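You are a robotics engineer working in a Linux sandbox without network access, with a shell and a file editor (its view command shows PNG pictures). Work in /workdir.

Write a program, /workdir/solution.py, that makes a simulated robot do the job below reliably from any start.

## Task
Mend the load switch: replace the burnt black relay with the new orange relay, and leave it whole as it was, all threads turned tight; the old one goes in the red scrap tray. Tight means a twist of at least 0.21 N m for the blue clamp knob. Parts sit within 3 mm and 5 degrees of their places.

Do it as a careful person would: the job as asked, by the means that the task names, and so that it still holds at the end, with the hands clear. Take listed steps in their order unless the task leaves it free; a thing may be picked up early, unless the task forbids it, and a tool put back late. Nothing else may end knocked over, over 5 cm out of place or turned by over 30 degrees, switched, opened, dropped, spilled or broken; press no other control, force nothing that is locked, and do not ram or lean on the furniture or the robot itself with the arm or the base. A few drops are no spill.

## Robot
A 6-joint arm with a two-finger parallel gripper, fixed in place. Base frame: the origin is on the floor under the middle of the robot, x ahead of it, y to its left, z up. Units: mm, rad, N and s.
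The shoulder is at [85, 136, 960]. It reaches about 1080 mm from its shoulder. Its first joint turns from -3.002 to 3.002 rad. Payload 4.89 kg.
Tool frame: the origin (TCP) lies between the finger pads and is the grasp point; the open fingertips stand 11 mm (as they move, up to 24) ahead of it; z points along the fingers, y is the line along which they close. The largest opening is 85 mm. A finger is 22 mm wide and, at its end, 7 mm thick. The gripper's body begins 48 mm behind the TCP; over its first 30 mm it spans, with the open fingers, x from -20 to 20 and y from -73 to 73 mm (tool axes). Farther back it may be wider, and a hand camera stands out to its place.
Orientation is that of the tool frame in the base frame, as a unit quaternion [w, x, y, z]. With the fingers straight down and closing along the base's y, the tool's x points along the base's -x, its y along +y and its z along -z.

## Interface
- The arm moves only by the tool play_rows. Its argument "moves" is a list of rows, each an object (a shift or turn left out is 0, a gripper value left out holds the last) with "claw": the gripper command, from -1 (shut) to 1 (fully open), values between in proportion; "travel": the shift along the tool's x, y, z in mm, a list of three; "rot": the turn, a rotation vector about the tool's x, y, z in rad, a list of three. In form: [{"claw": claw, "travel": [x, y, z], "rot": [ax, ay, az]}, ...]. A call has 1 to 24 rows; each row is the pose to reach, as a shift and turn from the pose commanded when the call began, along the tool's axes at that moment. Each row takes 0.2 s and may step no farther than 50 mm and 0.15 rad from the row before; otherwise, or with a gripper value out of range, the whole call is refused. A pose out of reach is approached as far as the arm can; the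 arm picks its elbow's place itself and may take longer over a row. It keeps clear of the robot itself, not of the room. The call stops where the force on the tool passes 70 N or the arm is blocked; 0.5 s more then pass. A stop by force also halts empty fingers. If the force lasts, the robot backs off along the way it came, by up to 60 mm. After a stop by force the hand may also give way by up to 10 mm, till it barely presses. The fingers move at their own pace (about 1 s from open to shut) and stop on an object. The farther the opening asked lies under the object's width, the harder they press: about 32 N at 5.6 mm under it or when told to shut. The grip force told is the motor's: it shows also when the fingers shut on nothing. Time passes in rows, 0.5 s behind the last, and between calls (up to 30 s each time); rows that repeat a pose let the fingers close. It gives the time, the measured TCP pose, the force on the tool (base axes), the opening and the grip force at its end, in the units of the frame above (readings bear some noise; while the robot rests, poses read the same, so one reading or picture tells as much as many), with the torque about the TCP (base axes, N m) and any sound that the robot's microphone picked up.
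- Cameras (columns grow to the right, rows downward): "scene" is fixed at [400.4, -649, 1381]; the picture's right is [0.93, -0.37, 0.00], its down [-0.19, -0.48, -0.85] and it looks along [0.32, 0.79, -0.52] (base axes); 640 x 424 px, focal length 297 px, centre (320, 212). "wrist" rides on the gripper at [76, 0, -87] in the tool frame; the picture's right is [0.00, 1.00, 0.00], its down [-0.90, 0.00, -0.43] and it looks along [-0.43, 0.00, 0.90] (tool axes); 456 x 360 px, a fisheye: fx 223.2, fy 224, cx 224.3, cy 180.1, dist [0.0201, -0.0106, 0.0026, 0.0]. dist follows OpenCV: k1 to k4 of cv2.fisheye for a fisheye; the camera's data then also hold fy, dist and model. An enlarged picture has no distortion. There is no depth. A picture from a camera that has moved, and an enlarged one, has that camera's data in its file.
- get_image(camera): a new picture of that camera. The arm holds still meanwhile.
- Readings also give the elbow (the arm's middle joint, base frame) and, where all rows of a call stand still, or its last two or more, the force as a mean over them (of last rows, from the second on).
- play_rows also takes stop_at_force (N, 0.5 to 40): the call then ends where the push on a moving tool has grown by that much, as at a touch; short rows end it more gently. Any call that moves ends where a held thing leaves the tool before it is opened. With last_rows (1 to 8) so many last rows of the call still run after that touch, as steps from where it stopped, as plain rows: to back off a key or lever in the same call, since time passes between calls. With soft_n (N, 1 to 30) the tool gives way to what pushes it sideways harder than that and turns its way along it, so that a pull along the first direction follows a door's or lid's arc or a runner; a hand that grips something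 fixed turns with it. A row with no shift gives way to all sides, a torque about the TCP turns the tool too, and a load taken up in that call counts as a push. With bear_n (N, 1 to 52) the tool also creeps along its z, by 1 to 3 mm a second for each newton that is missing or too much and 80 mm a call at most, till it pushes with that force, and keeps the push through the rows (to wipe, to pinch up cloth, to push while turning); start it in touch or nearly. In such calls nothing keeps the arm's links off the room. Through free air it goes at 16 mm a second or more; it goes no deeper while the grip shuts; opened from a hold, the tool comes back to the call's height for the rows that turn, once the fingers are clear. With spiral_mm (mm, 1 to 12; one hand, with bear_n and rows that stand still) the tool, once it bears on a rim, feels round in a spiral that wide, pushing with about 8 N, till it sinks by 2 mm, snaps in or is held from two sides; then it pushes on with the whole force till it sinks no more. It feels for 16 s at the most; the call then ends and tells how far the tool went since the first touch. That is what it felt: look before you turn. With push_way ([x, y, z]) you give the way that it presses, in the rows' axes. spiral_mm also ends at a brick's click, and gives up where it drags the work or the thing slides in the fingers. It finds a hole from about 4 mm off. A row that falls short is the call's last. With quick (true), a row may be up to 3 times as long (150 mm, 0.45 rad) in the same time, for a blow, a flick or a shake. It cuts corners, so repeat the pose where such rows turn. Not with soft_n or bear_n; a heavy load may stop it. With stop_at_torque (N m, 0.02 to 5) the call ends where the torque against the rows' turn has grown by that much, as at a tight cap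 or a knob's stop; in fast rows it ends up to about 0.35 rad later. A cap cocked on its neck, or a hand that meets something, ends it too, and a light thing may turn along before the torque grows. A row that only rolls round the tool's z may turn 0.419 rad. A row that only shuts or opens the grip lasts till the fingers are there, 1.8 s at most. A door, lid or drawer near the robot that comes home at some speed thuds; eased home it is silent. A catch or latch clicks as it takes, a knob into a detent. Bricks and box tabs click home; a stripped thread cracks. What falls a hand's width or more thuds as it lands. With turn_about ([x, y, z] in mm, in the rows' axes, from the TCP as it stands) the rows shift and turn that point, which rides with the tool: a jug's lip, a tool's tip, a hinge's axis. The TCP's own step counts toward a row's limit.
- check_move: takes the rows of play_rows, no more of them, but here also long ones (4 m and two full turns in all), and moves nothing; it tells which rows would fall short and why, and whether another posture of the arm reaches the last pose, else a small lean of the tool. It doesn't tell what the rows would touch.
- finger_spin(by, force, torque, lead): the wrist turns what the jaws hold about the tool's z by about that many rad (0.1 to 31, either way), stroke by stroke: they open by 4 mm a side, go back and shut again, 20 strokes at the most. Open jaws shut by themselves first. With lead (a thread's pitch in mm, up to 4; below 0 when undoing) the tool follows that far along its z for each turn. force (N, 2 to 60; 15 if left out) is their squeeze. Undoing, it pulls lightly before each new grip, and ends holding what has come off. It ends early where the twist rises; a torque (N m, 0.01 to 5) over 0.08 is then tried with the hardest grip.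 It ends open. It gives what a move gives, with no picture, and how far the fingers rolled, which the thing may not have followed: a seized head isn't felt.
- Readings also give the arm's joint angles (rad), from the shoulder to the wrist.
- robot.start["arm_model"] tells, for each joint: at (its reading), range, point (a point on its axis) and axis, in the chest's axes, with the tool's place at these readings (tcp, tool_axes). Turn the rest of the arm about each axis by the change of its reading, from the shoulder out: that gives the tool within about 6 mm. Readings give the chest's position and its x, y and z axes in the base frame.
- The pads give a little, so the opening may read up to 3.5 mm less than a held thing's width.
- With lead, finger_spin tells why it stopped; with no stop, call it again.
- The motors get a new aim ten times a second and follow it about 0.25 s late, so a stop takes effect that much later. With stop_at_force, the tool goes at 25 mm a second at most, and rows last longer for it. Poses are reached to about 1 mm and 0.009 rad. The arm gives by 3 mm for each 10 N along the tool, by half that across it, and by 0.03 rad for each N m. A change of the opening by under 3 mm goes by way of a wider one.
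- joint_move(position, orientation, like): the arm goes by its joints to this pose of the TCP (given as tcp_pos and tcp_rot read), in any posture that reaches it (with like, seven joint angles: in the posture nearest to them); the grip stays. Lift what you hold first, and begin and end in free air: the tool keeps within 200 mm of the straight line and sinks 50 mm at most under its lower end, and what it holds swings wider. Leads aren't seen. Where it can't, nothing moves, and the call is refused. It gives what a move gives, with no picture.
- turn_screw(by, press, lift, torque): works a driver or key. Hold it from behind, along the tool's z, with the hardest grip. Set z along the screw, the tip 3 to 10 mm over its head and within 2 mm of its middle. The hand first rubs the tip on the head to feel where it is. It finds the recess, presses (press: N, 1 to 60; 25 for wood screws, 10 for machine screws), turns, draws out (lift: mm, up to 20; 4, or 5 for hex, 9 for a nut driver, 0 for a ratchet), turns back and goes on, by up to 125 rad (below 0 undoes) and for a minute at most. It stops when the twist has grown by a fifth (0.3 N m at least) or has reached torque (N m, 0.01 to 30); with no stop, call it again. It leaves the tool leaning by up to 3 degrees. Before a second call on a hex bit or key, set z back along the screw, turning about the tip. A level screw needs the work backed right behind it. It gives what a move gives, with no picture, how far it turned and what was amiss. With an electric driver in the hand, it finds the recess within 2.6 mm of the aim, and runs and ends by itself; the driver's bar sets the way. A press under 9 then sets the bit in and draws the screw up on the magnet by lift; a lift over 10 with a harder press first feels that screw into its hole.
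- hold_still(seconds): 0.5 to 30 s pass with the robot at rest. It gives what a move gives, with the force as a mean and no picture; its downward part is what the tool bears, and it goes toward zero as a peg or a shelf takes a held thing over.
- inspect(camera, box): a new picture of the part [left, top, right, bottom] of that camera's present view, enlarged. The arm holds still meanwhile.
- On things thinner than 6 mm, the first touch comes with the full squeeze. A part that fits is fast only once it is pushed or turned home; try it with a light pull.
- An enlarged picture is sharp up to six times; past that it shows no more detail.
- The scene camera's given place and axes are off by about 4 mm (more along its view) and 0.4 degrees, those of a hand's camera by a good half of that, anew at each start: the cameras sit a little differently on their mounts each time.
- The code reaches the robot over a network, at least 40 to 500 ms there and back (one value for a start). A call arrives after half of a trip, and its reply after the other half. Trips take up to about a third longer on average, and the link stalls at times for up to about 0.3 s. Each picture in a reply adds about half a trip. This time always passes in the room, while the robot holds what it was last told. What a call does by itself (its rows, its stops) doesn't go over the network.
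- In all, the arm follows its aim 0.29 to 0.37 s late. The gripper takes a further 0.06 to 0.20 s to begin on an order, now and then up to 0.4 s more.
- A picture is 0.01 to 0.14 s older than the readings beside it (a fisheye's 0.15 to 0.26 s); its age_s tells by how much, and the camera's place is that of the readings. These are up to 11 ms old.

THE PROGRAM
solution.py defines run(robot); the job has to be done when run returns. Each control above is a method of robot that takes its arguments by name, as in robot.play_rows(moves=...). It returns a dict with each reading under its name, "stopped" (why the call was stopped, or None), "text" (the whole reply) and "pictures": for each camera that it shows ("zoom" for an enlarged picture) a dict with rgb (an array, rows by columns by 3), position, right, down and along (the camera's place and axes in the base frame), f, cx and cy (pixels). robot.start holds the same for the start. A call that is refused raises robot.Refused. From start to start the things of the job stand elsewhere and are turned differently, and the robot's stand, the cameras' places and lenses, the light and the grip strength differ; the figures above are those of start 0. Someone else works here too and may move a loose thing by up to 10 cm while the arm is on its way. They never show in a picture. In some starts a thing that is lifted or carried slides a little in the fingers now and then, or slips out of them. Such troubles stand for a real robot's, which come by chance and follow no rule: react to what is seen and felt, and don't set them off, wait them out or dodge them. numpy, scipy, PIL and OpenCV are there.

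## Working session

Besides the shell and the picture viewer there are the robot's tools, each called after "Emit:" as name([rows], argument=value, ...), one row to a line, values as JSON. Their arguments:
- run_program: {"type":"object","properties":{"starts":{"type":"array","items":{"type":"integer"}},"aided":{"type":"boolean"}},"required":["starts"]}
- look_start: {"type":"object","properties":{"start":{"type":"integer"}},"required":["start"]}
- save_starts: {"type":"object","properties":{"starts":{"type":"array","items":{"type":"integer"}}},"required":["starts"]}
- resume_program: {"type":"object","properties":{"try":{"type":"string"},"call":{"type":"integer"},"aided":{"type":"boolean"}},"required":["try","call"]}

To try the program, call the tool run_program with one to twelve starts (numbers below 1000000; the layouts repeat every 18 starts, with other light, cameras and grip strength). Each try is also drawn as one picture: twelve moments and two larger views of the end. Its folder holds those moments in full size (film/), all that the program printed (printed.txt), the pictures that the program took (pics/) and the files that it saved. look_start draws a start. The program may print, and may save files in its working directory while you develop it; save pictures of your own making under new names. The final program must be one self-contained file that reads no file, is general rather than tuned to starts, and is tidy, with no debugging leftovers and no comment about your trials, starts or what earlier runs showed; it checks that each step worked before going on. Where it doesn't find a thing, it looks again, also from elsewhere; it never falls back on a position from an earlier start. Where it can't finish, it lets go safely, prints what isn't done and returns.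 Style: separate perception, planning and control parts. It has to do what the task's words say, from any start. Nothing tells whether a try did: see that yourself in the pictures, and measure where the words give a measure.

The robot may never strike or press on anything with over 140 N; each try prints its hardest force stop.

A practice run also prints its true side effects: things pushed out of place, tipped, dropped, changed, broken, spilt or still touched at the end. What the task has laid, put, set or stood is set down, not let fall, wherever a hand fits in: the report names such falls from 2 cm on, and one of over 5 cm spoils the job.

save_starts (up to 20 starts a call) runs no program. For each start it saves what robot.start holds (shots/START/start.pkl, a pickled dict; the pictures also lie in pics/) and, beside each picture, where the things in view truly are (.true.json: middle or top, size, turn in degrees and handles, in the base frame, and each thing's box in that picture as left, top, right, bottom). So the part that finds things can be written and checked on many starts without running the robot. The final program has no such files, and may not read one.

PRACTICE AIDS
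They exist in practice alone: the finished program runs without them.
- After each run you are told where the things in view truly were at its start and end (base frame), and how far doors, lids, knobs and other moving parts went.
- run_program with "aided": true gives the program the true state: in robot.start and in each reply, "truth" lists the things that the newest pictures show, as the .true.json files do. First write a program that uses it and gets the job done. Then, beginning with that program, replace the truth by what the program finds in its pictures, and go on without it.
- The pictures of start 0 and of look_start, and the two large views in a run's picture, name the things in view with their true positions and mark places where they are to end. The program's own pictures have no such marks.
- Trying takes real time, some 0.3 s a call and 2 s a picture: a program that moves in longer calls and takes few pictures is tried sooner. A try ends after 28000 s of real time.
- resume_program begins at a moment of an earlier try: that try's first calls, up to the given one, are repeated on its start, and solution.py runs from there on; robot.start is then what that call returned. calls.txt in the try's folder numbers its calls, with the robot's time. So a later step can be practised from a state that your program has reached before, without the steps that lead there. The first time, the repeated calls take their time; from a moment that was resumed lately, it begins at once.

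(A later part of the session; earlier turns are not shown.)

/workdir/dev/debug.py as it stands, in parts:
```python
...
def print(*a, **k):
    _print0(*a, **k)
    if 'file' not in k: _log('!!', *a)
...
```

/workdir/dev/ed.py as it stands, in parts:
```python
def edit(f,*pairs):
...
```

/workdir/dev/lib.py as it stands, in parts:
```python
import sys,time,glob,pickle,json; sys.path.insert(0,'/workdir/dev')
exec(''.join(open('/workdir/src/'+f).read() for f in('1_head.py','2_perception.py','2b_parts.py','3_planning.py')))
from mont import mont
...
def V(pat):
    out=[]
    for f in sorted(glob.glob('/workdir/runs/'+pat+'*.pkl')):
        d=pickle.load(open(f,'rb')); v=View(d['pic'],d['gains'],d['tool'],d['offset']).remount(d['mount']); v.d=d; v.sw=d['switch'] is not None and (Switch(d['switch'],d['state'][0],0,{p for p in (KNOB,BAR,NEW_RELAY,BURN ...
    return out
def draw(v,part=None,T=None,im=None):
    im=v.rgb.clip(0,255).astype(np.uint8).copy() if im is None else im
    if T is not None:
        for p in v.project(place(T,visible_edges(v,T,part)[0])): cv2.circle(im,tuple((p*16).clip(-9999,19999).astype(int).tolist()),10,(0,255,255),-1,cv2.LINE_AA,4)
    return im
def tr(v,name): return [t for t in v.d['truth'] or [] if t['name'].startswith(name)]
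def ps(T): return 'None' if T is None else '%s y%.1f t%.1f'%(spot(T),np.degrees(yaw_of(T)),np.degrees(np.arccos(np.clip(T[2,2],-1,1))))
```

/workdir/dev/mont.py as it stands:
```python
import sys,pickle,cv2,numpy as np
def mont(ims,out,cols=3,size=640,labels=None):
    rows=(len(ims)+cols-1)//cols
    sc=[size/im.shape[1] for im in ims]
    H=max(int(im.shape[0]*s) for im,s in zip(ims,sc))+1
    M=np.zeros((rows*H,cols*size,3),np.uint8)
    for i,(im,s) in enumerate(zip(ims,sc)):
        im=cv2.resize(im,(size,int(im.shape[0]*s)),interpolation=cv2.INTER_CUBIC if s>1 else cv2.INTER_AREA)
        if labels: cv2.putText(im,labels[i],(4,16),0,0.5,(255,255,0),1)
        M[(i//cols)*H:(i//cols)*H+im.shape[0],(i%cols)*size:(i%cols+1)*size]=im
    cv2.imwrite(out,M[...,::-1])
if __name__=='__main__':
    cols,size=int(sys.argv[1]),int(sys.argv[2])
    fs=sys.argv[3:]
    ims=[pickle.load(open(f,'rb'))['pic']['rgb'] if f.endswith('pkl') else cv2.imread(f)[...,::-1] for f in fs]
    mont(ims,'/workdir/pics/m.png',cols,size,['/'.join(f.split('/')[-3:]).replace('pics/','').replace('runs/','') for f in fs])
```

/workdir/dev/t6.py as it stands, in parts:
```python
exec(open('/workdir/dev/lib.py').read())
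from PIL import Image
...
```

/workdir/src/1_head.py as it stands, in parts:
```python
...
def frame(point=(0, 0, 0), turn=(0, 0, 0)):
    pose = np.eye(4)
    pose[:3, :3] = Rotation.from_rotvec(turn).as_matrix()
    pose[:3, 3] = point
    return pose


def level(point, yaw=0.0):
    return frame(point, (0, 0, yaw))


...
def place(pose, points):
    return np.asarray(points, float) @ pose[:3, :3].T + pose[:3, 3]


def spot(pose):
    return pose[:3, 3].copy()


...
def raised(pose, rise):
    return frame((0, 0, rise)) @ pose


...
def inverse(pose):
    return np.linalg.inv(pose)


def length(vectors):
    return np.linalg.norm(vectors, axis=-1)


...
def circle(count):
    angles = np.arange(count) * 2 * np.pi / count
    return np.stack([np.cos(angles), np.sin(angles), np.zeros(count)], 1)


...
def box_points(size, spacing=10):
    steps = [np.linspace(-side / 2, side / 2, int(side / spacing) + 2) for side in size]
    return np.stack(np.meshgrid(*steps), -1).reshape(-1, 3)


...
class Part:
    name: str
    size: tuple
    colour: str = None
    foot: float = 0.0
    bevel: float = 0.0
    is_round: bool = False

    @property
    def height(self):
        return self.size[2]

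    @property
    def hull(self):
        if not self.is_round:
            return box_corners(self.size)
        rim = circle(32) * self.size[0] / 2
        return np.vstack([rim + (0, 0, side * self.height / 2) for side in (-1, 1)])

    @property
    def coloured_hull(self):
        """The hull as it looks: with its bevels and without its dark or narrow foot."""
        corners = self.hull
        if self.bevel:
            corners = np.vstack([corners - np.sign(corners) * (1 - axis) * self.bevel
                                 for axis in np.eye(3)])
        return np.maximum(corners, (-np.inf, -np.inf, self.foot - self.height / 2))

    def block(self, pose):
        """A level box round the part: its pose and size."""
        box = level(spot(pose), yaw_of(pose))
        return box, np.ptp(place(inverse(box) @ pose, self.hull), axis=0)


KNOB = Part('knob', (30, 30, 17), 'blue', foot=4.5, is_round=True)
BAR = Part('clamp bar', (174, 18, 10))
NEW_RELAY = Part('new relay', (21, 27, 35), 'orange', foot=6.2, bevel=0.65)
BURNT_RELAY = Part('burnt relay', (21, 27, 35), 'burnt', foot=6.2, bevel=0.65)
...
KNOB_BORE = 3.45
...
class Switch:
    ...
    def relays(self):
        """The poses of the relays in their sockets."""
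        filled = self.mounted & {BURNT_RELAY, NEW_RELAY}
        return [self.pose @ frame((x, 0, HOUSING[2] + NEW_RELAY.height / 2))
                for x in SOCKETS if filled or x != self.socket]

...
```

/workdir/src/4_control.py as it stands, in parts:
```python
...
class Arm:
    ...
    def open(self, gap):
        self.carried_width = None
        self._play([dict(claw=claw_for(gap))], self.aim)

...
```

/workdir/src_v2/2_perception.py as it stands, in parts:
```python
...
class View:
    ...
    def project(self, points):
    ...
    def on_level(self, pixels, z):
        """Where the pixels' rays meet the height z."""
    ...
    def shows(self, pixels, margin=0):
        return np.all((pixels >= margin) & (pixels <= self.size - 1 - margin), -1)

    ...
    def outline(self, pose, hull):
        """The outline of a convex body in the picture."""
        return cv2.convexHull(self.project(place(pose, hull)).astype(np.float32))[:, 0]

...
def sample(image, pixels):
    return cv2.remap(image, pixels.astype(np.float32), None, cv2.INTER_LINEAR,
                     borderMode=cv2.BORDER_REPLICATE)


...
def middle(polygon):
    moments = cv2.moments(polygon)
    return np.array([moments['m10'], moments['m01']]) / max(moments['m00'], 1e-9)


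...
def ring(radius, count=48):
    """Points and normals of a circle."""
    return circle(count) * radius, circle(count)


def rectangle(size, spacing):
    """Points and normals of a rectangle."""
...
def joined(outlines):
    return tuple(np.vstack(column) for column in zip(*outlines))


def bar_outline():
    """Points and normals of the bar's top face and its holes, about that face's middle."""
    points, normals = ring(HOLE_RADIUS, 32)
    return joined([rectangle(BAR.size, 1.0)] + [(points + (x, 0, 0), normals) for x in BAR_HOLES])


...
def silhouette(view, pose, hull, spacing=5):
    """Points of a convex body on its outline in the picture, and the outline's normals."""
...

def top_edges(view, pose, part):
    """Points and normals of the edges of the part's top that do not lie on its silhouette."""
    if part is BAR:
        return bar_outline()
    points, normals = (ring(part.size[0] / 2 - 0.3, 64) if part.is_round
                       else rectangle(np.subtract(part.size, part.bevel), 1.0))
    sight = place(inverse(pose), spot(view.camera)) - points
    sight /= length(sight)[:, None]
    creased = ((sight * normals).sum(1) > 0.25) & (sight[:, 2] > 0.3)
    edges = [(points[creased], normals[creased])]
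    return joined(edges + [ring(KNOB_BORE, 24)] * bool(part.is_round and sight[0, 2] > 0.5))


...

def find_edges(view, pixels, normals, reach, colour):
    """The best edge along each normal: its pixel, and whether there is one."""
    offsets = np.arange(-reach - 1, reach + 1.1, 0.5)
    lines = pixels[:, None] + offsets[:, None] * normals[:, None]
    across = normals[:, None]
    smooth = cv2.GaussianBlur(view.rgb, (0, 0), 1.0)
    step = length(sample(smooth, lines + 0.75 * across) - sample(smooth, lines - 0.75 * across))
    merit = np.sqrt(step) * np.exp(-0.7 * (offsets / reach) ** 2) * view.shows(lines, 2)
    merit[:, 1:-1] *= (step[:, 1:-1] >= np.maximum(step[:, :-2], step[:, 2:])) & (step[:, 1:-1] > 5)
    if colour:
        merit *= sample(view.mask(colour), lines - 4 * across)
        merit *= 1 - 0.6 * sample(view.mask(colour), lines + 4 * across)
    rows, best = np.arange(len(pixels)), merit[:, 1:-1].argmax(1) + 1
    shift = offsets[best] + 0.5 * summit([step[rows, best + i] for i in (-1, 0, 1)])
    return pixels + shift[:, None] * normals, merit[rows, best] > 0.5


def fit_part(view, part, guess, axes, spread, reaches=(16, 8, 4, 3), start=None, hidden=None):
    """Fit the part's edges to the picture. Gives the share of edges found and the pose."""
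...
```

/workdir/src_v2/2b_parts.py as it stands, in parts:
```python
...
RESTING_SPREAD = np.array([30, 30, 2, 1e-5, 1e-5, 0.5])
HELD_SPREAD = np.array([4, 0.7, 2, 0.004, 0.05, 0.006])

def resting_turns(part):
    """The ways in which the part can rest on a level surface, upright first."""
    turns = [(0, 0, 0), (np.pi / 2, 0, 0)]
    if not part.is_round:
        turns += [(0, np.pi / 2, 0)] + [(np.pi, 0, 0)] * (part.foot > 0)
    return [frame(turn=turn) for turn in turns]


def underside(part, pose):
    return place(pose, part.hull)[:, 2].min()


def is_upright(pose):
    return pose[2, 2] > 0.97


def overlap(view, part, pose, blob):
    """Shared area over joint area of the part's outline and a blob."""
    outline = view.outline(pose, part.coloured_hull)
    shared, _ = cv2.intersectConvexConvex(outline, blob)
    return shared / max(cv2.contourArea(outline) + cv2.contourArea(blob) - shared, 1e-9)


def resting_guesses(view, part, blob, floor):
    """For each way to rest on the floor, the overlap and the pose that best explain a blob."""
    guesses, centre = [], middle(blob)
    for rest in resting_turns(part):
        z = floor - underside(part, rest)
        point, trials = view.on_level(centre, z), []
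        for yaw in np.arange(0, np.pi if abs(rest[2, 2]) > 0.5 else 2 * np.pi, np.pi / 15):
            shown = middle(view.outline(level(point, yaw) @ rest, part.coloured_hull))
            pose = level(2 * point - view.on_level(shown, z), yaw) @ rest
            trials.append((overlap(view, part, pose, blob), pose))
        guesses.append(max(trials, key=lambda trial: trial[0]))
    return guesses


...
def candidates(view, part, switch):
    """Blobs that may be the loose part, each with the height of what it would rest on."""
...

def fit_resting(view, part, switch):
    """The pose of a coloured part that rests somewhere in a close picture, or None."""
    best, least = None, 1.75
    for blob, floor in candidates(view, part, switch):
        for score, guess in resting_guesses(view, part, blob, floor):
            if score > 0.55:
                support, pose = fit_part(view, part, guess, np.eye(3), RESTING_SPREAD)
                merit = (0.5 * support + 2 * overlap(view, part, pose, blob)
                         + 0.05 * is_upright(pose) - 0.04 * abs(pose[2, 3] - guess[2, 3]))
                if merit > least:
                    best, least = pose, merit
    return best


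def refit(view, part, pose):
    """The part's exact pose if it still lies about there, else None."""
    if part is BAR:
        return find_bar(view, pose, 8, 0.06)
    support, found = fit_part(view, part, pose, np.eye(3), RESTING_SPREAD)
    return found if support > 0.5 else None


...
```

Emit:
run_program(starts=[128,114,117], aided=true)

```text
start 128: the program ran to its end; ended at 788 s after 365 calls; force stops 0; side effects: ls knob on the floor; picture: runs/022_start128/film.png
truly, at the start (base frame, mm): clamp bar middle [668.0, 485.0, 874.0], turned -45.0 degrees; orange relay middle [628.0, 524.0, 852.0], turned -45.0 degrees; orange relay middle [652.0, 501.0, 852.0], turned -45.0 degrees; orange relay middle [458.0, 575.0, 817.0], turned 54.0 degrees; orange relay middle [708.0, 445.0, 852.0], turned -45.0 degrees; blue clamp knob middle [668.0, 485.0, 887.0], turned -45.0 degrees; burnt black relay middle [684.0, 468.0, 852.0], turned -45.0 degrees; red scrap tray top [831.0, 322.0, 804.0], turned -45.0 degrees; red scrap tray middle [831.0, 322.0, 805.0], turned -45.0 degrees
truly, at the end (base frame, mm): clamp bar middle [667.0, 484.0, 875.0], turned -45.0 degrees; orange relay middle [628.0, 524.0, 852.0], turned -45.0 degrees; orange relay middle [652.0, 501.0, 852.0], turned -45.0 degrees; orange relay middle [458.0, 575.0, 817.0], turned 54.0 degrees; orange relay middle [708.0, 445.0, 852.0], turned -45.0 degrees; blue clamp knob middle [454.0, -731.0, 8.0], turned -139.0 degrees; burnt black relay middle [684.0, 469.0, 853.0], turned -46.0 degrees; red scrap tray top [831.0, 322.0, 804.0], turned -45.0 degrees; load switch middle [668.0, 485.0, 845.0], turned -45.0 degrees; spare radio module with the yellow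 sticker middle [716.0, 625.0, 807.0], turned -48.0 degrees; spare radio module with the orange sticker middle [751.0, 656.0, 807.0], turned -44.0 degrees; black module tray middle [749.0, 658.0, 804.0], turned -45.0 degrees; coin cell tester middle [862.0, 538.0, 811.0], turned -45.0 degrees; blue spares tray middle [512.0, 640.0, 805.0], turned -45.0 degrees; red scrap tray middle [831.0, 322.0, 805.0], turned -45.0 degrees; spare radio module with the blue sticker middle [787.0, 687.0, 807.0], turned -40.0 degrees
truly, parts that move: tester contact arm turns from -40 (shut) to 0 (open) degrees: -40 at the start, -40 to -40 on the way, -40 at the end; jig clamp turns from 0 (shut) to 105 (open) degrees: 105 at the start, 105 to 105 on the way, 105 at the end; START key slides from 0 (shut) to 2 (open) mm: -0 at the start, -0 to -0 on the way, -0 at the end; jig turn catch turns from 0 (shut) to 90 (open) degrees: 90 at the start, 90 to 90 on the way, 90 at the end
remove knob: the part slipped out of the fingers
DROP knob [([14.0, -48.0, 42.0], 99.0, 0)]
remove knob: the part slipped out of the fingers
DROP knob [([47.0, -66.0, 8.0], -10.0, 180)]
remove knob: the part slipped out of the fingers
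DROP knob [([77.0, -140.0, 14.0], 50.0, 90)]
remove knob: the part slipped out of the fingers
DROP knob [([157.0, -142.0, 8.0], 62.0, 0)]
remove knob: the part slipped out of the fingers
DROP knob [([10.0, -39.0, 42.0], 53.0, 0)]
remove knob: the part slipped out of the fingers
DROP knob [([86.0, -79.0, 8.0], 102.0, 0)]
remove knob: the part slipped out of the fingers
DROP knob [([21.0, -51.0, 42.0], 153.0, 0)]
remove knob: the part slipped out of the fingers
DROP knob [([101.0, -86.0, 8.0], 208.0, 0)]
remove knob: the part slipped out of the fingers
DROP knob [([711.0, -1009.0, -792.0], -94.0, 180)]
remove knob: the knob is nowhere to be seen
remove knob: the knob is nowhere to be seen
remove knob: the knob is nowhere to be seen
remove knob: the knob is nowhere to be seen
remove knob: the knob is nowhere to be seen
Not done: remove knob, remove bar, scrap burnt relay, fit new relay, fit bar, fit knob, tighten knob
END t 788.0 calls 365 pics 105

start 114: the program ran to its end; ended at 726 s after 367 calls; force stops 0; side effects: ls knob on the floor; picture: runs/022_start114/film.png
truly, at the start (base frame, mm): clamp bar middle [633.0, 520.0, 874.0], turned -45.0 degrees; orange relay middle [593.0, 559.0, 852.0], turned -45.0 degrees; orange relay middle [617.0, 536.0, 852.0], turned -45.0 degrees; orange relay middle [485.0, 555.0, 817.0], turned 93.0 degrees; orange relay middle [672.0, 480.0, 852.0], turned -45.0 degrees; blue clamp knob middle [633.0, 520.0, 887.0], turned -45.0 degrees; burnt black relay middle [649.0, 503.0, 852.0], turned -45.0 degrees; red scrap tray top [795.0, 357.0, 804.0], turned -45.0 degrees
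truly, at the end (base frame, mm): clamp bar middle [633.0, 520.0, 874.0], turned -45.0 degrees; orange relay middle [593.0, 559.0, 852.0], turned -45.0 degrees; orange relay middle [617.0, 536.0, 852.0], turned -45.0 degrees; orange relay middle [485.0, 555.0, 817.0], turned 93.0 degrees; orange relay middle [672.0, 480.0, 852.0], turned -45.0 degrees; burnt black relay middle [649.0, 503.0, 852.0], turned -45.0 degrees; red scrap tray top [795.0, 357.0, 804.0], turned -45.0 degrees; load switch middle [633.0, 520.0, 845.0], turned -45.0 degrees; spare radio module with the yellow sticker middle [681.0, 660.0, 807.0], turned -48.0 degrees; spare radio module with the orange sticker middle [716.0, 691.0, 807.0], turned -44.0 degrees; black module tray middle [714.0, 693.0, 804.0], turned -45.0 degrees; coin cell tester middle [827.0, 573.0, 811.0], turned -45.0 degrees; blue spares tray middle [477.0, 675.0, 805.0], turned -45.0 degrees; red scrap tray middle [795.0, 357.0, 805.0], turned -45.0 degrees; spare radio module with the blue sticker middle [752.0, 722.0, 807.0], turned -40.0 degrees; coin cell marked A middle [894.0, 470.0, 802.0], turned 75.0 degrees
truly, parts that move: tester contact arm turns from -40 (shut) to 0 (open) degrees: -40 at the start, -40 to -40 on the way, -40 at the end; jig clamp turns from 0 (shut) to 105 (open) degrees: 105 at the start, 105 to 105 on the way, 105 at the end; PING key slides from 0 (shut) to 2 (open) mm: -0 at the start, -0 to -0 on the way, -0 at the end; jig turn catch turns from 0 (shut) to 90 (open) degrees: 90 at the start, 90 to 90 on the way, 90 at the end; START key slides from 0 (shut) to 2 (open) mm: -0 at the start, -0 to -0 on the way, -0 at the end; console power switch turns from -12 (shut) to 12 (open) degrees: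 12 at the start, 12 to 12 on the way, 12 at the end
remove knob: the part slipped out of the fingers
DROP knob [([104.0, -94.0, 14.0], 79.0, 90)]
remove knob: the part slipped out of the fingers
DROP knob [([121.0, -109.0, 14.0], -23.0, 90)]
remove knob: the part slipped out of the fingers
DROP knob [([63.0, -72.0, 8.0], -30.0, 0)]
remove knob: the part slipped out of the fingers
DROP knob [([2.0, -29.0, 42.0], 50.0, 0)]
remove knob: the part slipped out of the fingers
DROP knob [([-195.0, -351.0, -786.0], 39.0, 90)]
remove knob: the knob is nowhere to be seen
remove knob: the knob is nowhere to be seen
remove knob: the knob is nowhere to be seen
remove knob: the knob is nowhere to be seen
remove knob: the knob is nowhere to be seen
remove knob: the knob is nowhere to be seen
remove knob: the knob is nowhere to be seen
remove knob: the knob is nowhere to be seen
remove knob: the knob is nowhere to be seen
Not done: remove knob, remove bar, scrap burnt relay, fit new relay, fit bar, fit knob, tighten knob
END t 725.5 calls 367 pics 105

start 117: the program ran to its end; ended at 651 s after 313 calls; force stops 0; side effects: none; picture: runs/022_start117/film.png
truly, at the start (base frame, mm): clamp bar middle [527.0, 626.0, 874.0], turned -45.0 degrees; orange relay middle [487.0, 665.0, 852.0], turned -45.0 degrees; orange relay middle [511.0, 642.0, 852.0], turned -45.0 degrees; orange relay middle [388.0, 620.0, 817.0], turned -115.0 degrees; orange relay middle [566.0, 586.0, 852.0], turned -45.0 degrees; blue clamp knob middle [527.0, 626.0, 887.0], turned -45.0 degrees; burnt black relay middle [543.0, 610.0, 852.0], turned -45.0 degrees; red scrap tray top [689.0, 463.0, 804.0], turned -45.0 degrees; load switch middle [527.0, 626.0, 845.0], turned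 -45.0 degrees; red scrap tray middle [689.0, 463.0, 805.0], turned -45.0 degrees
truly, at the end (base frame, mm): clamp bar middle [526.0, 625.0, 875.0], turned -45.0 degrees; orange relay middle [487.0, 665.0, 852.0], turned -45.0 degrees; orange relay middle [510.0, 642.0, 852.0], turned -45.0 degrees; orange relay middle [388.0, 620.0, 817.0], turned -115.0 degrees; orange relay middle [566.0, 586.0, 852.0], turned -45.0 degrees; blue clamp knob middle [568.0, 431.0, 808.0], turned -138.0 degrees; burnt black relay middle [543.0, 610.0, 853.0], turned -46.0 degrees; red scrap tray top [689.0, 463.0, 804.0], turned -45.0 degrees; red scrap tray middle [689.0, 463.0, 805.0], turned -45.0 degrees; load switch middle [527.0, 626.0, 845.0], turned -45.0 degrees; coin cell tester middle [721.0, 679.0, 811.0], turned -45.0 degrees; tester contact arm middle [711.0, 702.0, 834.0], turned to -40.0 degrees (shut -40.0, open 0.0); spare radio module with the yellow sticker middle [575.0, 766.0, 807.0], turned -48.0 degrees; spare radio module with the orange sticker middle [610.0, 797.0, 807.0], turned -44.0 degrees; bronze pocket drive middle [870.0, 643.0, 804.0], turned -33.0 degrees; black module tray middle [608.0, 799.0, 804.0], turned -45.0 degrees
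truly, parts that move: tester contact arm turns from -40 (shut) to 0 (open) degrees: -40 at the start, -40 to -40 on the way, -40 at the end
remove knob: the part slipped out of the fingers
DROP knob [([158.0, -103.0, 8.0], 52.0, 0)]
remove knob: the part slipped out of the fingers
DROP knob [([71.0, -67.0, 8.0], 79.0, 0)]
remove knob: the part slipped out of the fingers
DROP knob [([-5.0, -22.0, 48.0], 186.0, 92)]
remove knob: the part slipped out of the fingers
DROP knob [([88.0, -74.0, 14.0], -119.0, 90)]
remove knob: the part slipped out of the fingers
DROP knob [([177.0, -104.0, 8.0], -58.0, 180)]
remove knob: the part slipped out of the fingers
DROP knob [([41.0, -84.0, 8.0], 69.0, 0)]
remove knob: the part slipped out of the fingers
DROP knob [([18.0, -78.0, 8.0], 90.0, 0)]
remove knob: the part slipped out of the fingers
DROP knob [([16.0, -71.0, 8.0], 99.0, 0)]
remove knob: the part slipped out of the fingers
DROP knob [([4.0, -44.0, 42.0], 143.0, 0)]
remove knob: the part slipped out of the fingers
DROP knob [([-2.0, -31.0, 42.0], 178.0, 0)]

END t 651.0 calls 313 pics 78
```

```bash
cd /workdir && for n in 128 114 117; do echo "## $n"; grep -A1 '^v.*look_at \[(\|DROP' runs/022_start$n/log.txt | grep -v '^--\|^  c[0-9]' | sed -e "s/('blue cl', //; s/, ('.*//" | paste -sd' ' | sed -e 's/!! DROP/\nDROP/g; s/  */ /g' | cut -c1-420; done; cat > /tmp/a.py <<'E'
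exec(open('dev/lib.py').read())
ims=[];L=[]
for v in V('022_*/v*look_at'):
    t=tr(v,'blue clamp')
    if t and t[0]['tilt']>20 and t[0]['centre'][2]>700:
        P=fit_resting(v,KNOB,v.sw); ims.append(draw(v,KNOB,P)); L.append(v.name[4:18]+' t%d'%t[0]['tilt'])
print(len(ims)); mont(ims[:12],'pics/m.png',4,320,L)
E
python3 /tmp/a.py
```

```text
## 128

DROP knob [([14.0, -48.0, 42.0], 99.0, 0)] v012_look_at [[644.0, 441.0, 842.0], 54.0, 0)] fit_resting [644.1 441. 842.8] y133.5 t0.0 v015_look_at [[684.0, 331.0, 808.0], 100.0, 0)] fit_resting [684.3 330.5 809.4] y121.7 t0.0 
DROP knob [([47.0, -66.0, 8.0], -10.0, 180)] v021_look_at [[654.0, 405.0, 808.0], -55.0, 180)] fit_resting [653.4 404.2 805. ] y93.0 t0.0 v022_look_at [[654.0, 405.0, 808.0], -55.0, 180)] fit_resting [653.5 404.2 804.9] y106.7 t0.0 
DROP knob [([77.0, -140.0, 14.0], 50.0, 90)] v028_look_at [[623.0, 331.0, 814.0], 5.0, 90)] fit_resting [623.5 325.1 816.9] y-175.5 t90.0 
DROP knob [([157.0, -142.0, 8.0], 62.0, 0)] v034_look_at [[678.0, 273.0, 808.0], 17.0, 0)] fit_resting [678.3 272.3 809.5] y106.4 t0.0 v035_look_at [[678.0, 273.0, 808.0], 17.0, 0)] fit_resting [678.2 272.3 809.7] y106.7 t0.0 
DROP knob [([10.0, -39.0, 42.0], 53.0, 0)] v042_look_at [('clamp b', [668.0, 485.0, 874.0], -45.0, 0), [647.0, 450.0, 842.0], 8.0, 0) fit_resting [646.6 449.9 842.7] y108.5 t0.0 
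DROP knob [([86.0, -79.0, 8.0], 102.0, 0)] v048_look_at [[672.0, 368.0, 808.0], 57.0, 0)] fit_resting [672.1 367.4 809.4] y133.4 t0.0 v049_look_at [[672.0, 368.0, 808.0], 57.0, 0)] fit_resting [672.1 367.4 809.5] y133.5 t0.0 
DROP knob [([21.0, -51.0, 42.0], 153.0, 0)] v055_look_at [[647.0, 434.0, 842.0], 108.0, 0)] fit_resting [646.7 433.5 842.8] y129.9 t0.0 v058_look_at [[685.0, 333.0, 808.0], 156.0, 0)] fit_resting [684.6 332. 809.5] y144.7 t0.0 
DROP knob [([101.0, -86.0, 8.0], 208.0, 0)] v064_look_at [[678.0, 353.0, 808.0], 163.0, 0)] fit_resting [677.5 352.9 809.3] y129.7 t0.0 v065_look_at [[678.0, 353.0, 808.0], 163.0, 0)] fit_resting [677.8 353. 809.1] y141.5 t0.0 
DROP knob [([711.0, -1009.0, -792.0], -94.0, 180)]
## 114

DROP knob [([104.0, -94.0, 14.0], 79.0, 90)] v012_look_at [[639.0, 380.0, 814.0], 34.0, 90)] fit_resting [641.8 375. 817.6] y-146.1 t90.0 v015_look_at [[646.0, 370.0, 814.0], 45.0, 90)] fit_resting [645.8 369.1 817.7] y45.1 t90.0 
DROP knob [([121.0, -109.0, 14.0], -23.0, 90)] v021_look_at [[641.0, 357.0, 814.0], -68.0, 90)] fit_resting [643.2 357.3 817.3] y-58.1 t90.0 
DROP knob [([63.0, -72.0, 8.0], -30.0, 0)] v027_look_at [[626.0, 424.0, 808.0], -75.0, 0)] fit_resting [626. 424.2 809.2] y157.3 t0.0 v028_look_at [[626.0, 424.0, 808.0], -75.0, 0)] fit_resting [626.2 424.1 809.1] y154.6 t0.0 
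DROP knob [([2.0, -29.0, 42.0], 50.0, 0)] v034_look_at [('clamp b', [633.0, 520.0, 874.0], -45.0, 0) fit_resting [612.5 497.4 843.4] y156.5 t0.0 v037_look_at [[649.0, 367.0, 808.0], 125.0, 0)] fit_resting [648.5 366.6 809. ] y147.2 t0.0 
DROP knob [([-195.0, -351.0, -786.0], 39.0, 90)]
## 117

DROP knob [([158.0, -103.0, 8.0], 52.0, 0)] v012_look_at [[566.0, 441.0, 808.0], 7.0, 0)] fit_resting [565.2 441. 808.9] y35.0 t0.0 v013_look_at [[566.0, 441.0, 808.0], 7.0, 0)] fit_resting [565.2 441.1 808.9] y51.0 t0.0 
DROP knob [([71.0, -67.0, 8.0], 79.0, 0)] v019_look_at [[529.0, 528.0, 808.0], 34.0, 0)] fit_resting [528.3 527.4 809. ] y58.9 t0.0 v020_look_at [[529.0, 528.0, 808.0], 34.0, 0)] fit_resting [528.4 527.6 809. ] y24.8 t0.0 
DROP knob [([-5.0, -22.0, 48.0], 186.0, 92)] v026_look_at [('clamp b', [526.0, 626.0, 875.0], -45.0, 1) fit_resting [504.5 609.3 854.2] y142.4 t90.0 
DROP knob [([88.0, -74.0, 14.0], -119.0, 90)] v032_look_at [[537.0, 511.0, 814.0], -164.0, 90)] fit_resting [537.9 506.5 816.5] y-164.2 t90.0 
DROP knob [([177.0, -104.0, 8.0], -58.0, 180)] v038_look_at [[578.0, 427.0, 808.0], -103.0, 180)] fit_resting [578. 426.8 805.4] y35.9 t0.0 v039_look_at [[578.0, 427.0, 808.0], -103.0, 180)] fit_resting [578.2 427. 804.9] y46.6 t0.0 
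DROP knob [([41.0, -84.0, 8.0], 69.0, 0)] v045_look_at [[496.0, 537.0, 808.0], 24.0, 0)] fit_resting [495.9 536.5 809.2] y47.2 t0.0 v046_look_at [[496.0, 537.0, 808.0], 24.0, 0)] fit_resting [495.7 536.5 809.5] y47.1 t0.0 
DROP knob [([18.0, -78.0, 8.0], 90.0, 0)] v052_look_at [[484.0, 557.0, 808.0], 45.0, 0)] fit_resting [483.6 556.6 809. ] y81.8 t0.0 v053_look_at [[484.0, 557.0, 808.0], 45.0, 0)] fit_resting [483.8 556.5 809.1] y34.2 t0.0 
DROP knob [([16.0, -71.0, 8.0], 99.0, 0)] v059_look_at [[487.0, 564.0, 808.0], 54.0, 0)] fit_resting [486.9 564.2 809. ] y34.1 t0.0 v060_look_at [[487.0, 564.0, 808.0], 54.0, 0)] fit_resting [486.7 563.9 809.2] y58.1 t0.0 
DROP knob [([4.0, -44.0, 42.0], 143.0, 0)] v066_look_at [('clamp b', [526.0, 625.0, 875.0], -45.0, 1), [498.0, 591.0, 842.0], 98.0, 0)] fit_resting [497.1 590.8 842.9] y50.7 t0.0 v069_look_at [[568.0, 430.0, 808.0], 158.0, 0)] fit_resting [567.4 429.2 809.2] y59.1 t0.0 
DROP knob [([-2.0, -31.0, 42.0], 178.0, 0)] v076_look_at [('clamp b', [526.0, 625.0, 875.0], -45.0, 1) fit_resting [503. 604. 843.2] y47.1 t0.0
10
```

View /workdir/pics/m.png

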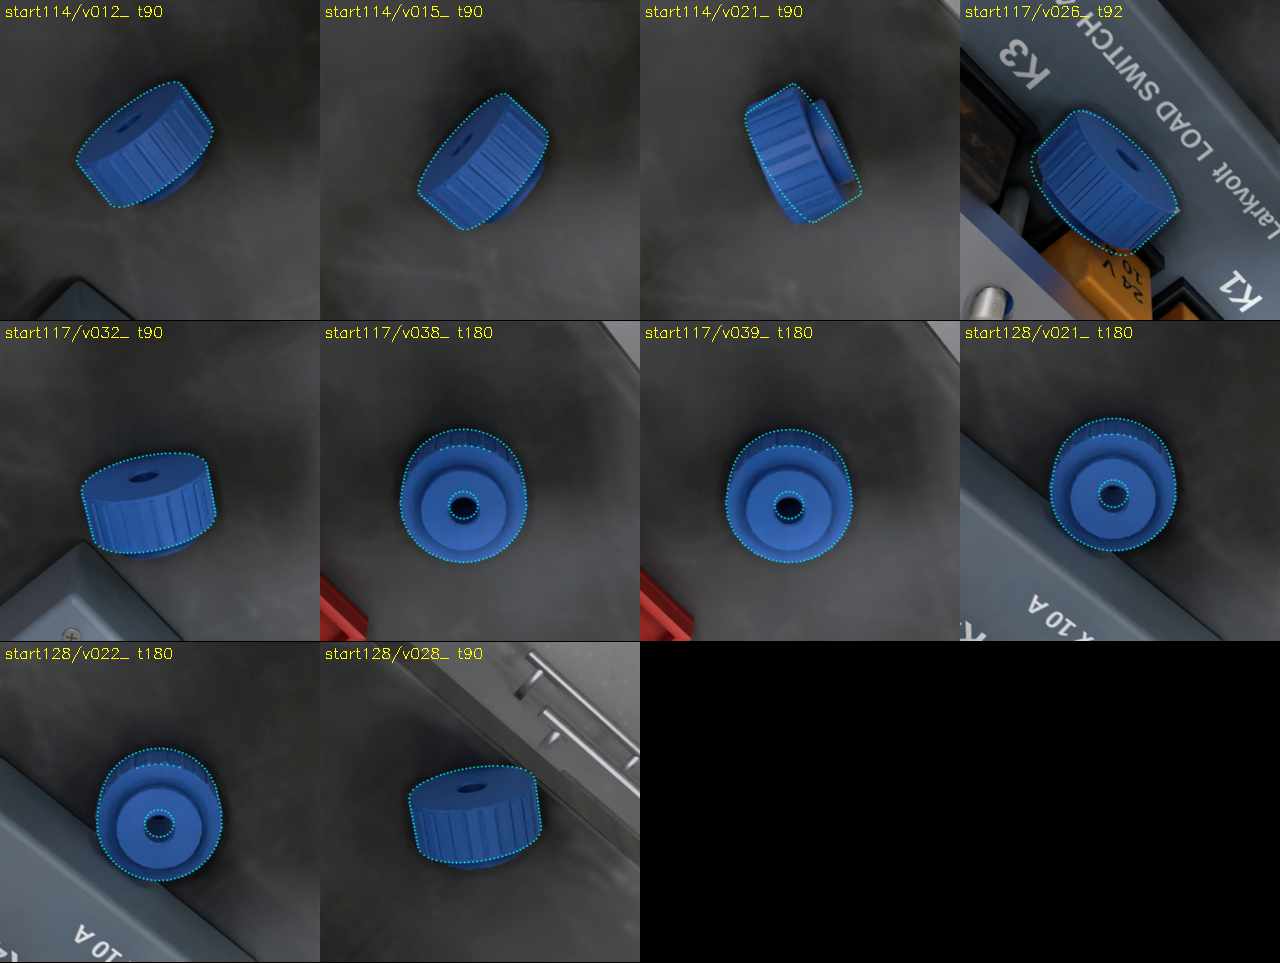

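```bash
cd /workdir && python3 - <<'E'
exec(open('dev/ed.py').read())
edit('1_head.py',
("    @property\n    def coloured_hull","    def block("),
'''    @property
    def coloured_hull(self):
        """The hull as it looks: with its bevels, and with its foot narrowed or left out."""
        corners = self.hull
        if self.bevel:
            corners = np.vstack([corners - np.sign(corners) * (1 - axis) * self.bevel
                                 for axis in np.eye(3)])
        body = np.maximum(corners, (-np.inf, -np.inf, self.foot - self.height / 2))
        collar = circle(32) * self.collar - (0, 0, self.height / 2)
        return np.vstack([body, collar]) if self.collar else body

''',
"    bevel: float = 0.0\n","    bevel: float = 0.0\n    collar: float = 0.0\n",
"foot=4.5, is_round=True","foot=4.5, collar=9.7, is_round=True")
edit('2_perception.py',
("def top_edges(","def find_edges("),
'''def seen_hull(view, pose, part):
    """The coloured hull, less the corners that lie behind a dark foot which faces the camera."""
    hull, eye = part.coloured_hull, place(inverse(pose), spot(view.camera))
    facing = (np.sign(hull[:, :2]) * eye[:2] > np.array(part.size[:2]) / 2).any(1)
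    return hull[facing] if not part.collar and eye[2] < -part.height / 2 and facing.any() else hull


def inner_edges(view, pose, part):
    """Points and normals of the edges on the part's top or bottom, within its silhouette."""
    eye = place(inverse(pose), spot(view.camera))
    side = np.sign(eye[2])
    points, normals = (ring(part.size[0] / 2 - 0.3, 64) if part.is_round
                       else rectangle(np.subtract(part.size, part.bevel), 1.0))
    points[:, 2] = side * (part.height - part.bevel) / 2 + part.foot * (side < 0)
    sight = (eye - points) / length(eye - points)[:, None]
    creased = ((sight * normals).sum(1) > 0.25) & (side * sight[:, 2] > 0.3)
    creased &= side > 0 or part.is_round
    edges = [(points[creased], normals[creased])]
    if part.is_round and side * sight[0, 2] > 0.25:
        for points, normals in [ring(KNOB_BORE, 24)] + [ring(part.collar)] * bool(side < 0):
            edges.append((points + (0, 0, side * part.height / 2), normals))
    return joined(edges)


def visible_edges(view, pose, part):
    """Points on the edges by which the part is fitted, and their normals in the picture."""
    points, normals = bar_outline() if part is BAR else inner_edges(view, pose, part)
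    points = points + (0, 0, BAR.height / 2 * (part is BAR))
    run = (view.project(place(pose, points + np.cross(normals, (0, 0, 0.1))))
           - view.project(place(pose, points)))
    inner = (points, run[:, ::-1] * (1, -1) / np.maximum(length(run), 1e-9)[:, None])
    return inner if part is BAR else joined([inner, silhouette(view, pose, seen_hull(view, pose, part))])


''')
edit('2b_parts.py',
"HELD_SPREAD","TILTED_SPREAD = np.array([30, 30, 5, 0.3, 0.3, 0.5])\nHELD_SPREAD" ) if False else None
edit('2b_parts.py',
"HELD_SPREAD = ","TILTED_SPREAD = np.array([30, 30, 4, 0.25, 0.25, 0.5])\nHELD_SPREAD = ",
("    turns = [(0, 0, 0), (np.pi / 2","def underside"),
'''    quarters = [(0, 0, 0), (2, 0, 0), (1, 0, 0), (-1, 0, 0), (0, 1, 0), (0, -1, 0)]
    return [frame(turn=np.multiply(turn, np.pi / 2)) for turn in quarters[:4 if part.is_round else 6]]


''',
"    outline = view.outline(pose, part.coloured_hull)\n","    outline = view.outline(pose, seen_hull(view, pose, part))\n",
("        for yaw in np.arange(0, np.pi if","            trials.append"),
'''        for yaw in np.arange(0, np.pi, np.pi / 15):
            pose = level(point, yaw) @ rest
            shown = middle(view.outline(pose, seen_hull(view, pose, part)))
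            pose = frame(point - view.on_level(shown, z)) @ pose
''',
("def fit_resting(","def refit("),
'''def foot_cue(view, part, pose):
    """Up to 1 if the picture bears out the part's foot: a dark block, or a collar's rim."""
    eye = place(inverse(pose), spot(view.camera))
    if part.collar:
        if eye[2] > -0.5 * length(eye):
            return 0.5
        rim = view.project(place(pose, circle(48) * part.collar - (0, 0, part.height / 2)))
        outward = rim - rim.mean(0)
        return find_edges(view, rim, outward / length(outward)[:, None], 3, None)[1].mean()
    foot = box_points((*np.subtract(part.size[:2], 3), part.foot - 2), 2)
    pixels = view.project(place(pose, foot + (0, 0, (part.foot - part.height) / 2)))
    shade = np.log(sample(view.rgb, pixels[None])[0].max(1) + 10)
    body = view.outline(pose, part.coloured_hull)
    shown = [eye[2] < -part.height / 2 or cv2.pointPolygonTest(body, tuple(pixel), True) < -2
             for pixel in pixels]
    if sum(shown) < 10:
        return 0.5
    return np.clip(np.log(np.percentile(view.rgb.max(2), 25) + 10) - np.median(shade[shown]), 0, 0.5) * 2


def fit_resting(view, part, switch):
    """The pose of a coloured part that rests, flat or leaning, in a close picture, or None."""
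    def fitted(guess, blob, spread):
        support, pose = fit_part(view, part, guess, np.eye(3), spread)
        merit = 0.5 * support + 2 * overlap(view, part, pose, blob) + 0.2 * foot_cue(view, part, pose)
        return merit + 0.03 * is_upright(pose) - 0.08 * abs(pose[2, 3] - guess[2, 3]) / spread[2], pose

    guesses = [(guess, blob) for blob, floor in candidates(view, part, switch)
               for score, guess in resting_guesses(view, part, blob, floor) if score > 0.55]
    fits = [(1.85, None)] + [fitted(guess, blob, RESTING_SPREAD) for guess, blob in guesses]
    if max(merit for merit, _ in fits) < 2.3:
        tilted = [fitted(raised(guess, 4), blob, TILTED_SPREAD) for guess, blob in guesses]
        fits += [(merit - 0.1, pose) for merit, pose in tilted]
    return max(fits, key=lambda fit: fit[0])[1]


''')
E
cat > dev/t7.py <<'E'
# usage: t7.py 'pattern' part [show]  -- fit_resting vs truth
exec(open('/workdir/dev/lib.py').read())
part={'k':KNOB,'n':NEW_RELAY,'b':BURNT_RELAY}[sys.argv[2]]; name={KNOB:'blue clamp',NEW_RELAY:'orange',BURNT_RELAY:'burnt'}[part]
src=open('/workdir/src/2b_parts.py').read(); i=src.index('def fit_resting'); j=src.index('def refit')
exec(src[i:j].replace('    return max(fits','    global FITS; FITS=fits\n    return max(fits'))
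ims=[];L=[];n=0;bad=0;M=[]
for pat in sys.argv[1].split(','):
  for v in V(pat):
    ts=[t for t in tr(v,name) if 'centre' in t and t['centre'][2]>700 and v.shows(v.project(t['centre']),60) and min(length(np.array(t['centre'])-spot(T)) for T in v.sw.relays())>4]
    if not ts or v.d['held'] or (part in v.sw.mounted): continue
    t=ts[0]; P=fit_resting(v,part,v.sw); n+=1
    e=99 if P is None else length(spot(P)-t['centre']); dt=99 if P is None else np.degrees(np.arccos(np.clip(P[2,2],-1,1)))-t['tilt']
    ms=sorted([m for m,_ in FITS],reverse=True); M.append(ms[0])
    wrong=e>3 or abs(dt)>10; bad+=wrong
    if wrong or (len(sys.argv)>3 and t['tilt']>10):
        print(v.name,'BAD' if wrong else 'ok',t['centre'],t['yaw'],t['tilt'],'|',ps(P),'e%.1f'%e,np.array(ms[:3]))
    if wrong: ims.append(draw(v,part,P)); L.append(v.name[4:18]+' t%d'%t['tilt'])
print(n,'views',bad,'bad; merits',np.percentile(M,[0,10,50,90]))
if ims: mont(ims[:12],'/workdir/pics/m.png',4,320,L)
E
python3 dev/t7.py '022_*/v*look_at,022_*/v*staged' k 1; python3 dev/t7.py '019_*/v*look_at' k;  python3 dev/t7.py '019_*/v*look_at,021_*/v*look_at' n; python3 dev/t7.py '020_*/v*staged,019_start125/v014' b 1
```

```text
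022_start114/v012_look_at ok [639.0, 380.0, 814.0] 34.0 90 | [639.32 379.36 815.49] y33.9 t90.0 e1.7 [2.35 1.92 1.85]
022_start114/v015_look_at ok [646.0, 370.0, 814.0] 45.0 90 | [645.95 369.89 815.43] y45.1 t90.0 e1.4 [2.35 1.95 1.85]
022_start114/v021_look_at ok [641.0, 357.0, 814.0] -68.0 90 | [640.98 356.65 814.92] y112.0 t90.0 e1.0 [2.36 2.06 1.85]
022_start117/v026_look_at BAD [507.0, 614.0, 848.0] 141.0 92 | [506.51 612.37 853.25] y140.2 t95.0 e5.5 [2.34 2.24 1.97]
022_start117/v032_look_at ok [537.0, 511.0, 814.0] -164.0 90 | [536.61 511.19 815.28] y16.0 t90.0 e1.4 [2.37 1.92 1.85]
022_start117/v038_look_at ok [578.0, 427.0, 808.0] -103.0 180 | [577.9  426.55 810.5 ] y48.2 t180.0 e2.5 [2.49 2.27 1.85]
022_start117/v039_look_at ok [578.0, 427.0, 808.0] -103.0 180 | [578.18 426.74 810.04] y58.9 t180.0 e2.1 [2.5  2.25 1.85]
022_start128/v021_look_at ok [654.0, 405.0, 808.0] -55.0 180 | [653.34 403.91 810.18] y93.7 t180.0 e2.5 [2.43 2.2  1.85]
022_start128/v022_look_at ok [654.0, 405.0, 808.0] -55.0 180 | [653.39 403.91 810.16] y107.2 t180.0 e2.5 [2.45 2.2  1.85]
022_start128/v028_look_at ok [623.0, 331.0, 814.0] 5.0 90 | [623.17 330.1  815.36] y4.3 t90.0 e1.6 [2.37 1.91 1.85]
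022_start114/v009_staged ok [639.0, 380.0, 814.0] 34.0 90 | [639.08 379.52 815.49] y33.9 t90.0 e1.6 [2.35 1.91 1.85]
022_start114/v010_staged ok [639.0, 380.0, 814.0] 34.0 90 | [639.42 379.32 815.73] y33.8 t90.0 e1.9 [2.49 1.96 1.85]
022_start114/v018_staged ok [641.0, 357.0, 814.0] -68.0 90 | [641.15 356.46 815.22] y111.9 t90.0 e1.3 [2.38 2.07 1.85]
022_start114/v019_staged ok [641.0, 357.0, 814.0] -68.0 90 | [641.04 356.76 814.55] y112.1 t90.0 e0.6 [2.3  2.01 1.85]
022_start117/v023_staged BAD [507.0, 614.0, 848.0] 141.0 92 | [506.36 612.33 853.87] y140.7 t95.0 e6.1 [2.33 2.22 1.99]
022_start117/v024_staged BAD [507.0, 614.0, 848.0] 141.0 92 | [507.77 612.35 853.19] y143.5 t84.7 e5.5 [2.12 2.09 1.94]
022_start117/v029_staged ok [537.0, 511.0, 814.0] -164.0 90 | [536.91 511.39 814.88] y16.0 t90.0 e1.0 [2.36 1.95 1.85]
022_start117/v030_staged ok [537.0, 511.0, 814.0] -164.0 90 | [537.29 511.11 815.2 ] y15.8 t90.0 e1.2 [2.31 1.97 1.85]
022_start117/v035_staged ok [578.0, 427.0, 808.0] -103.0 180 | [577.97 426.93 810.17] y24.2 t180.0 e2.2 [2.51 2.26 1.85]
022_start117/v036_staged ok [578.0, 427.0, 808.0] -103.0 180 | [578.71 426.66 810.56] y76.0 t180.0 e2.7 [2.52 2.27 1.85]
022_start128/v018_staged BAD [654.0, 405.0, 808.0] -55.0 180 | [653.26 403.77 810.85] y106.7 t180.0 e3.2 [2.46 2.23 1.85]
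022_start128/v019_staged BAD [654.0, 405.0, 808.0] -55.0 180 | [654.36 404.06 811.75] y76.6 t180.0 e3.9 [2.42 2.18 1.95]
022_start128/v025_staged ok [623.0, 331.0, 814.0] 5.0 90 | [623.14 330.14 815.16] y4.2 t90.0 e1.4 [2.37 1.92 1.85]
022_start128/v026_staged ok [623.0, 331.0, 814.0] 5.0 90 | [623.59 330.39 815.96] y4.4 t90.0 e2.1 [2.35 2.02 1.85]
82 views 5 bad; merits [2.12 2.35 2.45 2.49]
11 views 0 bad; merits [2.41 2.44 2.45 2.46]
16 views 0 bad; merits [2.21 2.43 2.46 2.53]
020_start109/v014_staged BAD [705.0, 399.0, 810.0] 165.0 90 | [700.1  396.69 823.11] y49.6 t10.3 e14.2 [2.01 2.   1.99]
020_start109/v015_staged ok [705.0, 399.0, 810.0] 165.0 90 | [704.14 399.09 809.26] y-88.3 t90.0 e1.1 [2.03 1.95 1.94]
020_start117/v014_staged BAD [598.0, 499.0, 810.0] 114.0 90 | [600.03 491.86 820.21] y112.6 t8.2 e12.6 [1.97 1.89 1.85]
020_start117/v015_staged BAD [598.0, 499.0, 810.0] 114.0 90 | [599.21 498.98 814.9 ] y58.0 t90.0 e5.0 [2.25 2.23 2.04]
020_start124/v027_staged BAD [516.0, 472.0, 820.0] 123.0 64 | [517.29 469.08 826.35] y128.6 t6.3 e7.1 [2.   1.95 1.94]
020_start124/v028_staged BAD [516.0, 472.0, 820.0] 123.0 64 | [520.2  473.64 821.29] y124.0 t21.3 e4.7 [2.35 2.32 2.02]
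019_start125/v014_look_at ok [742.0, 459.0, 817.0] -36.0 90 | [741.64 459.08 815.7 ] y144.6 t90.0 e1.4 [2.58 2.2  2.14]
7 views 5 bad; merits [1.97 1.99 2.03 2.44]
```

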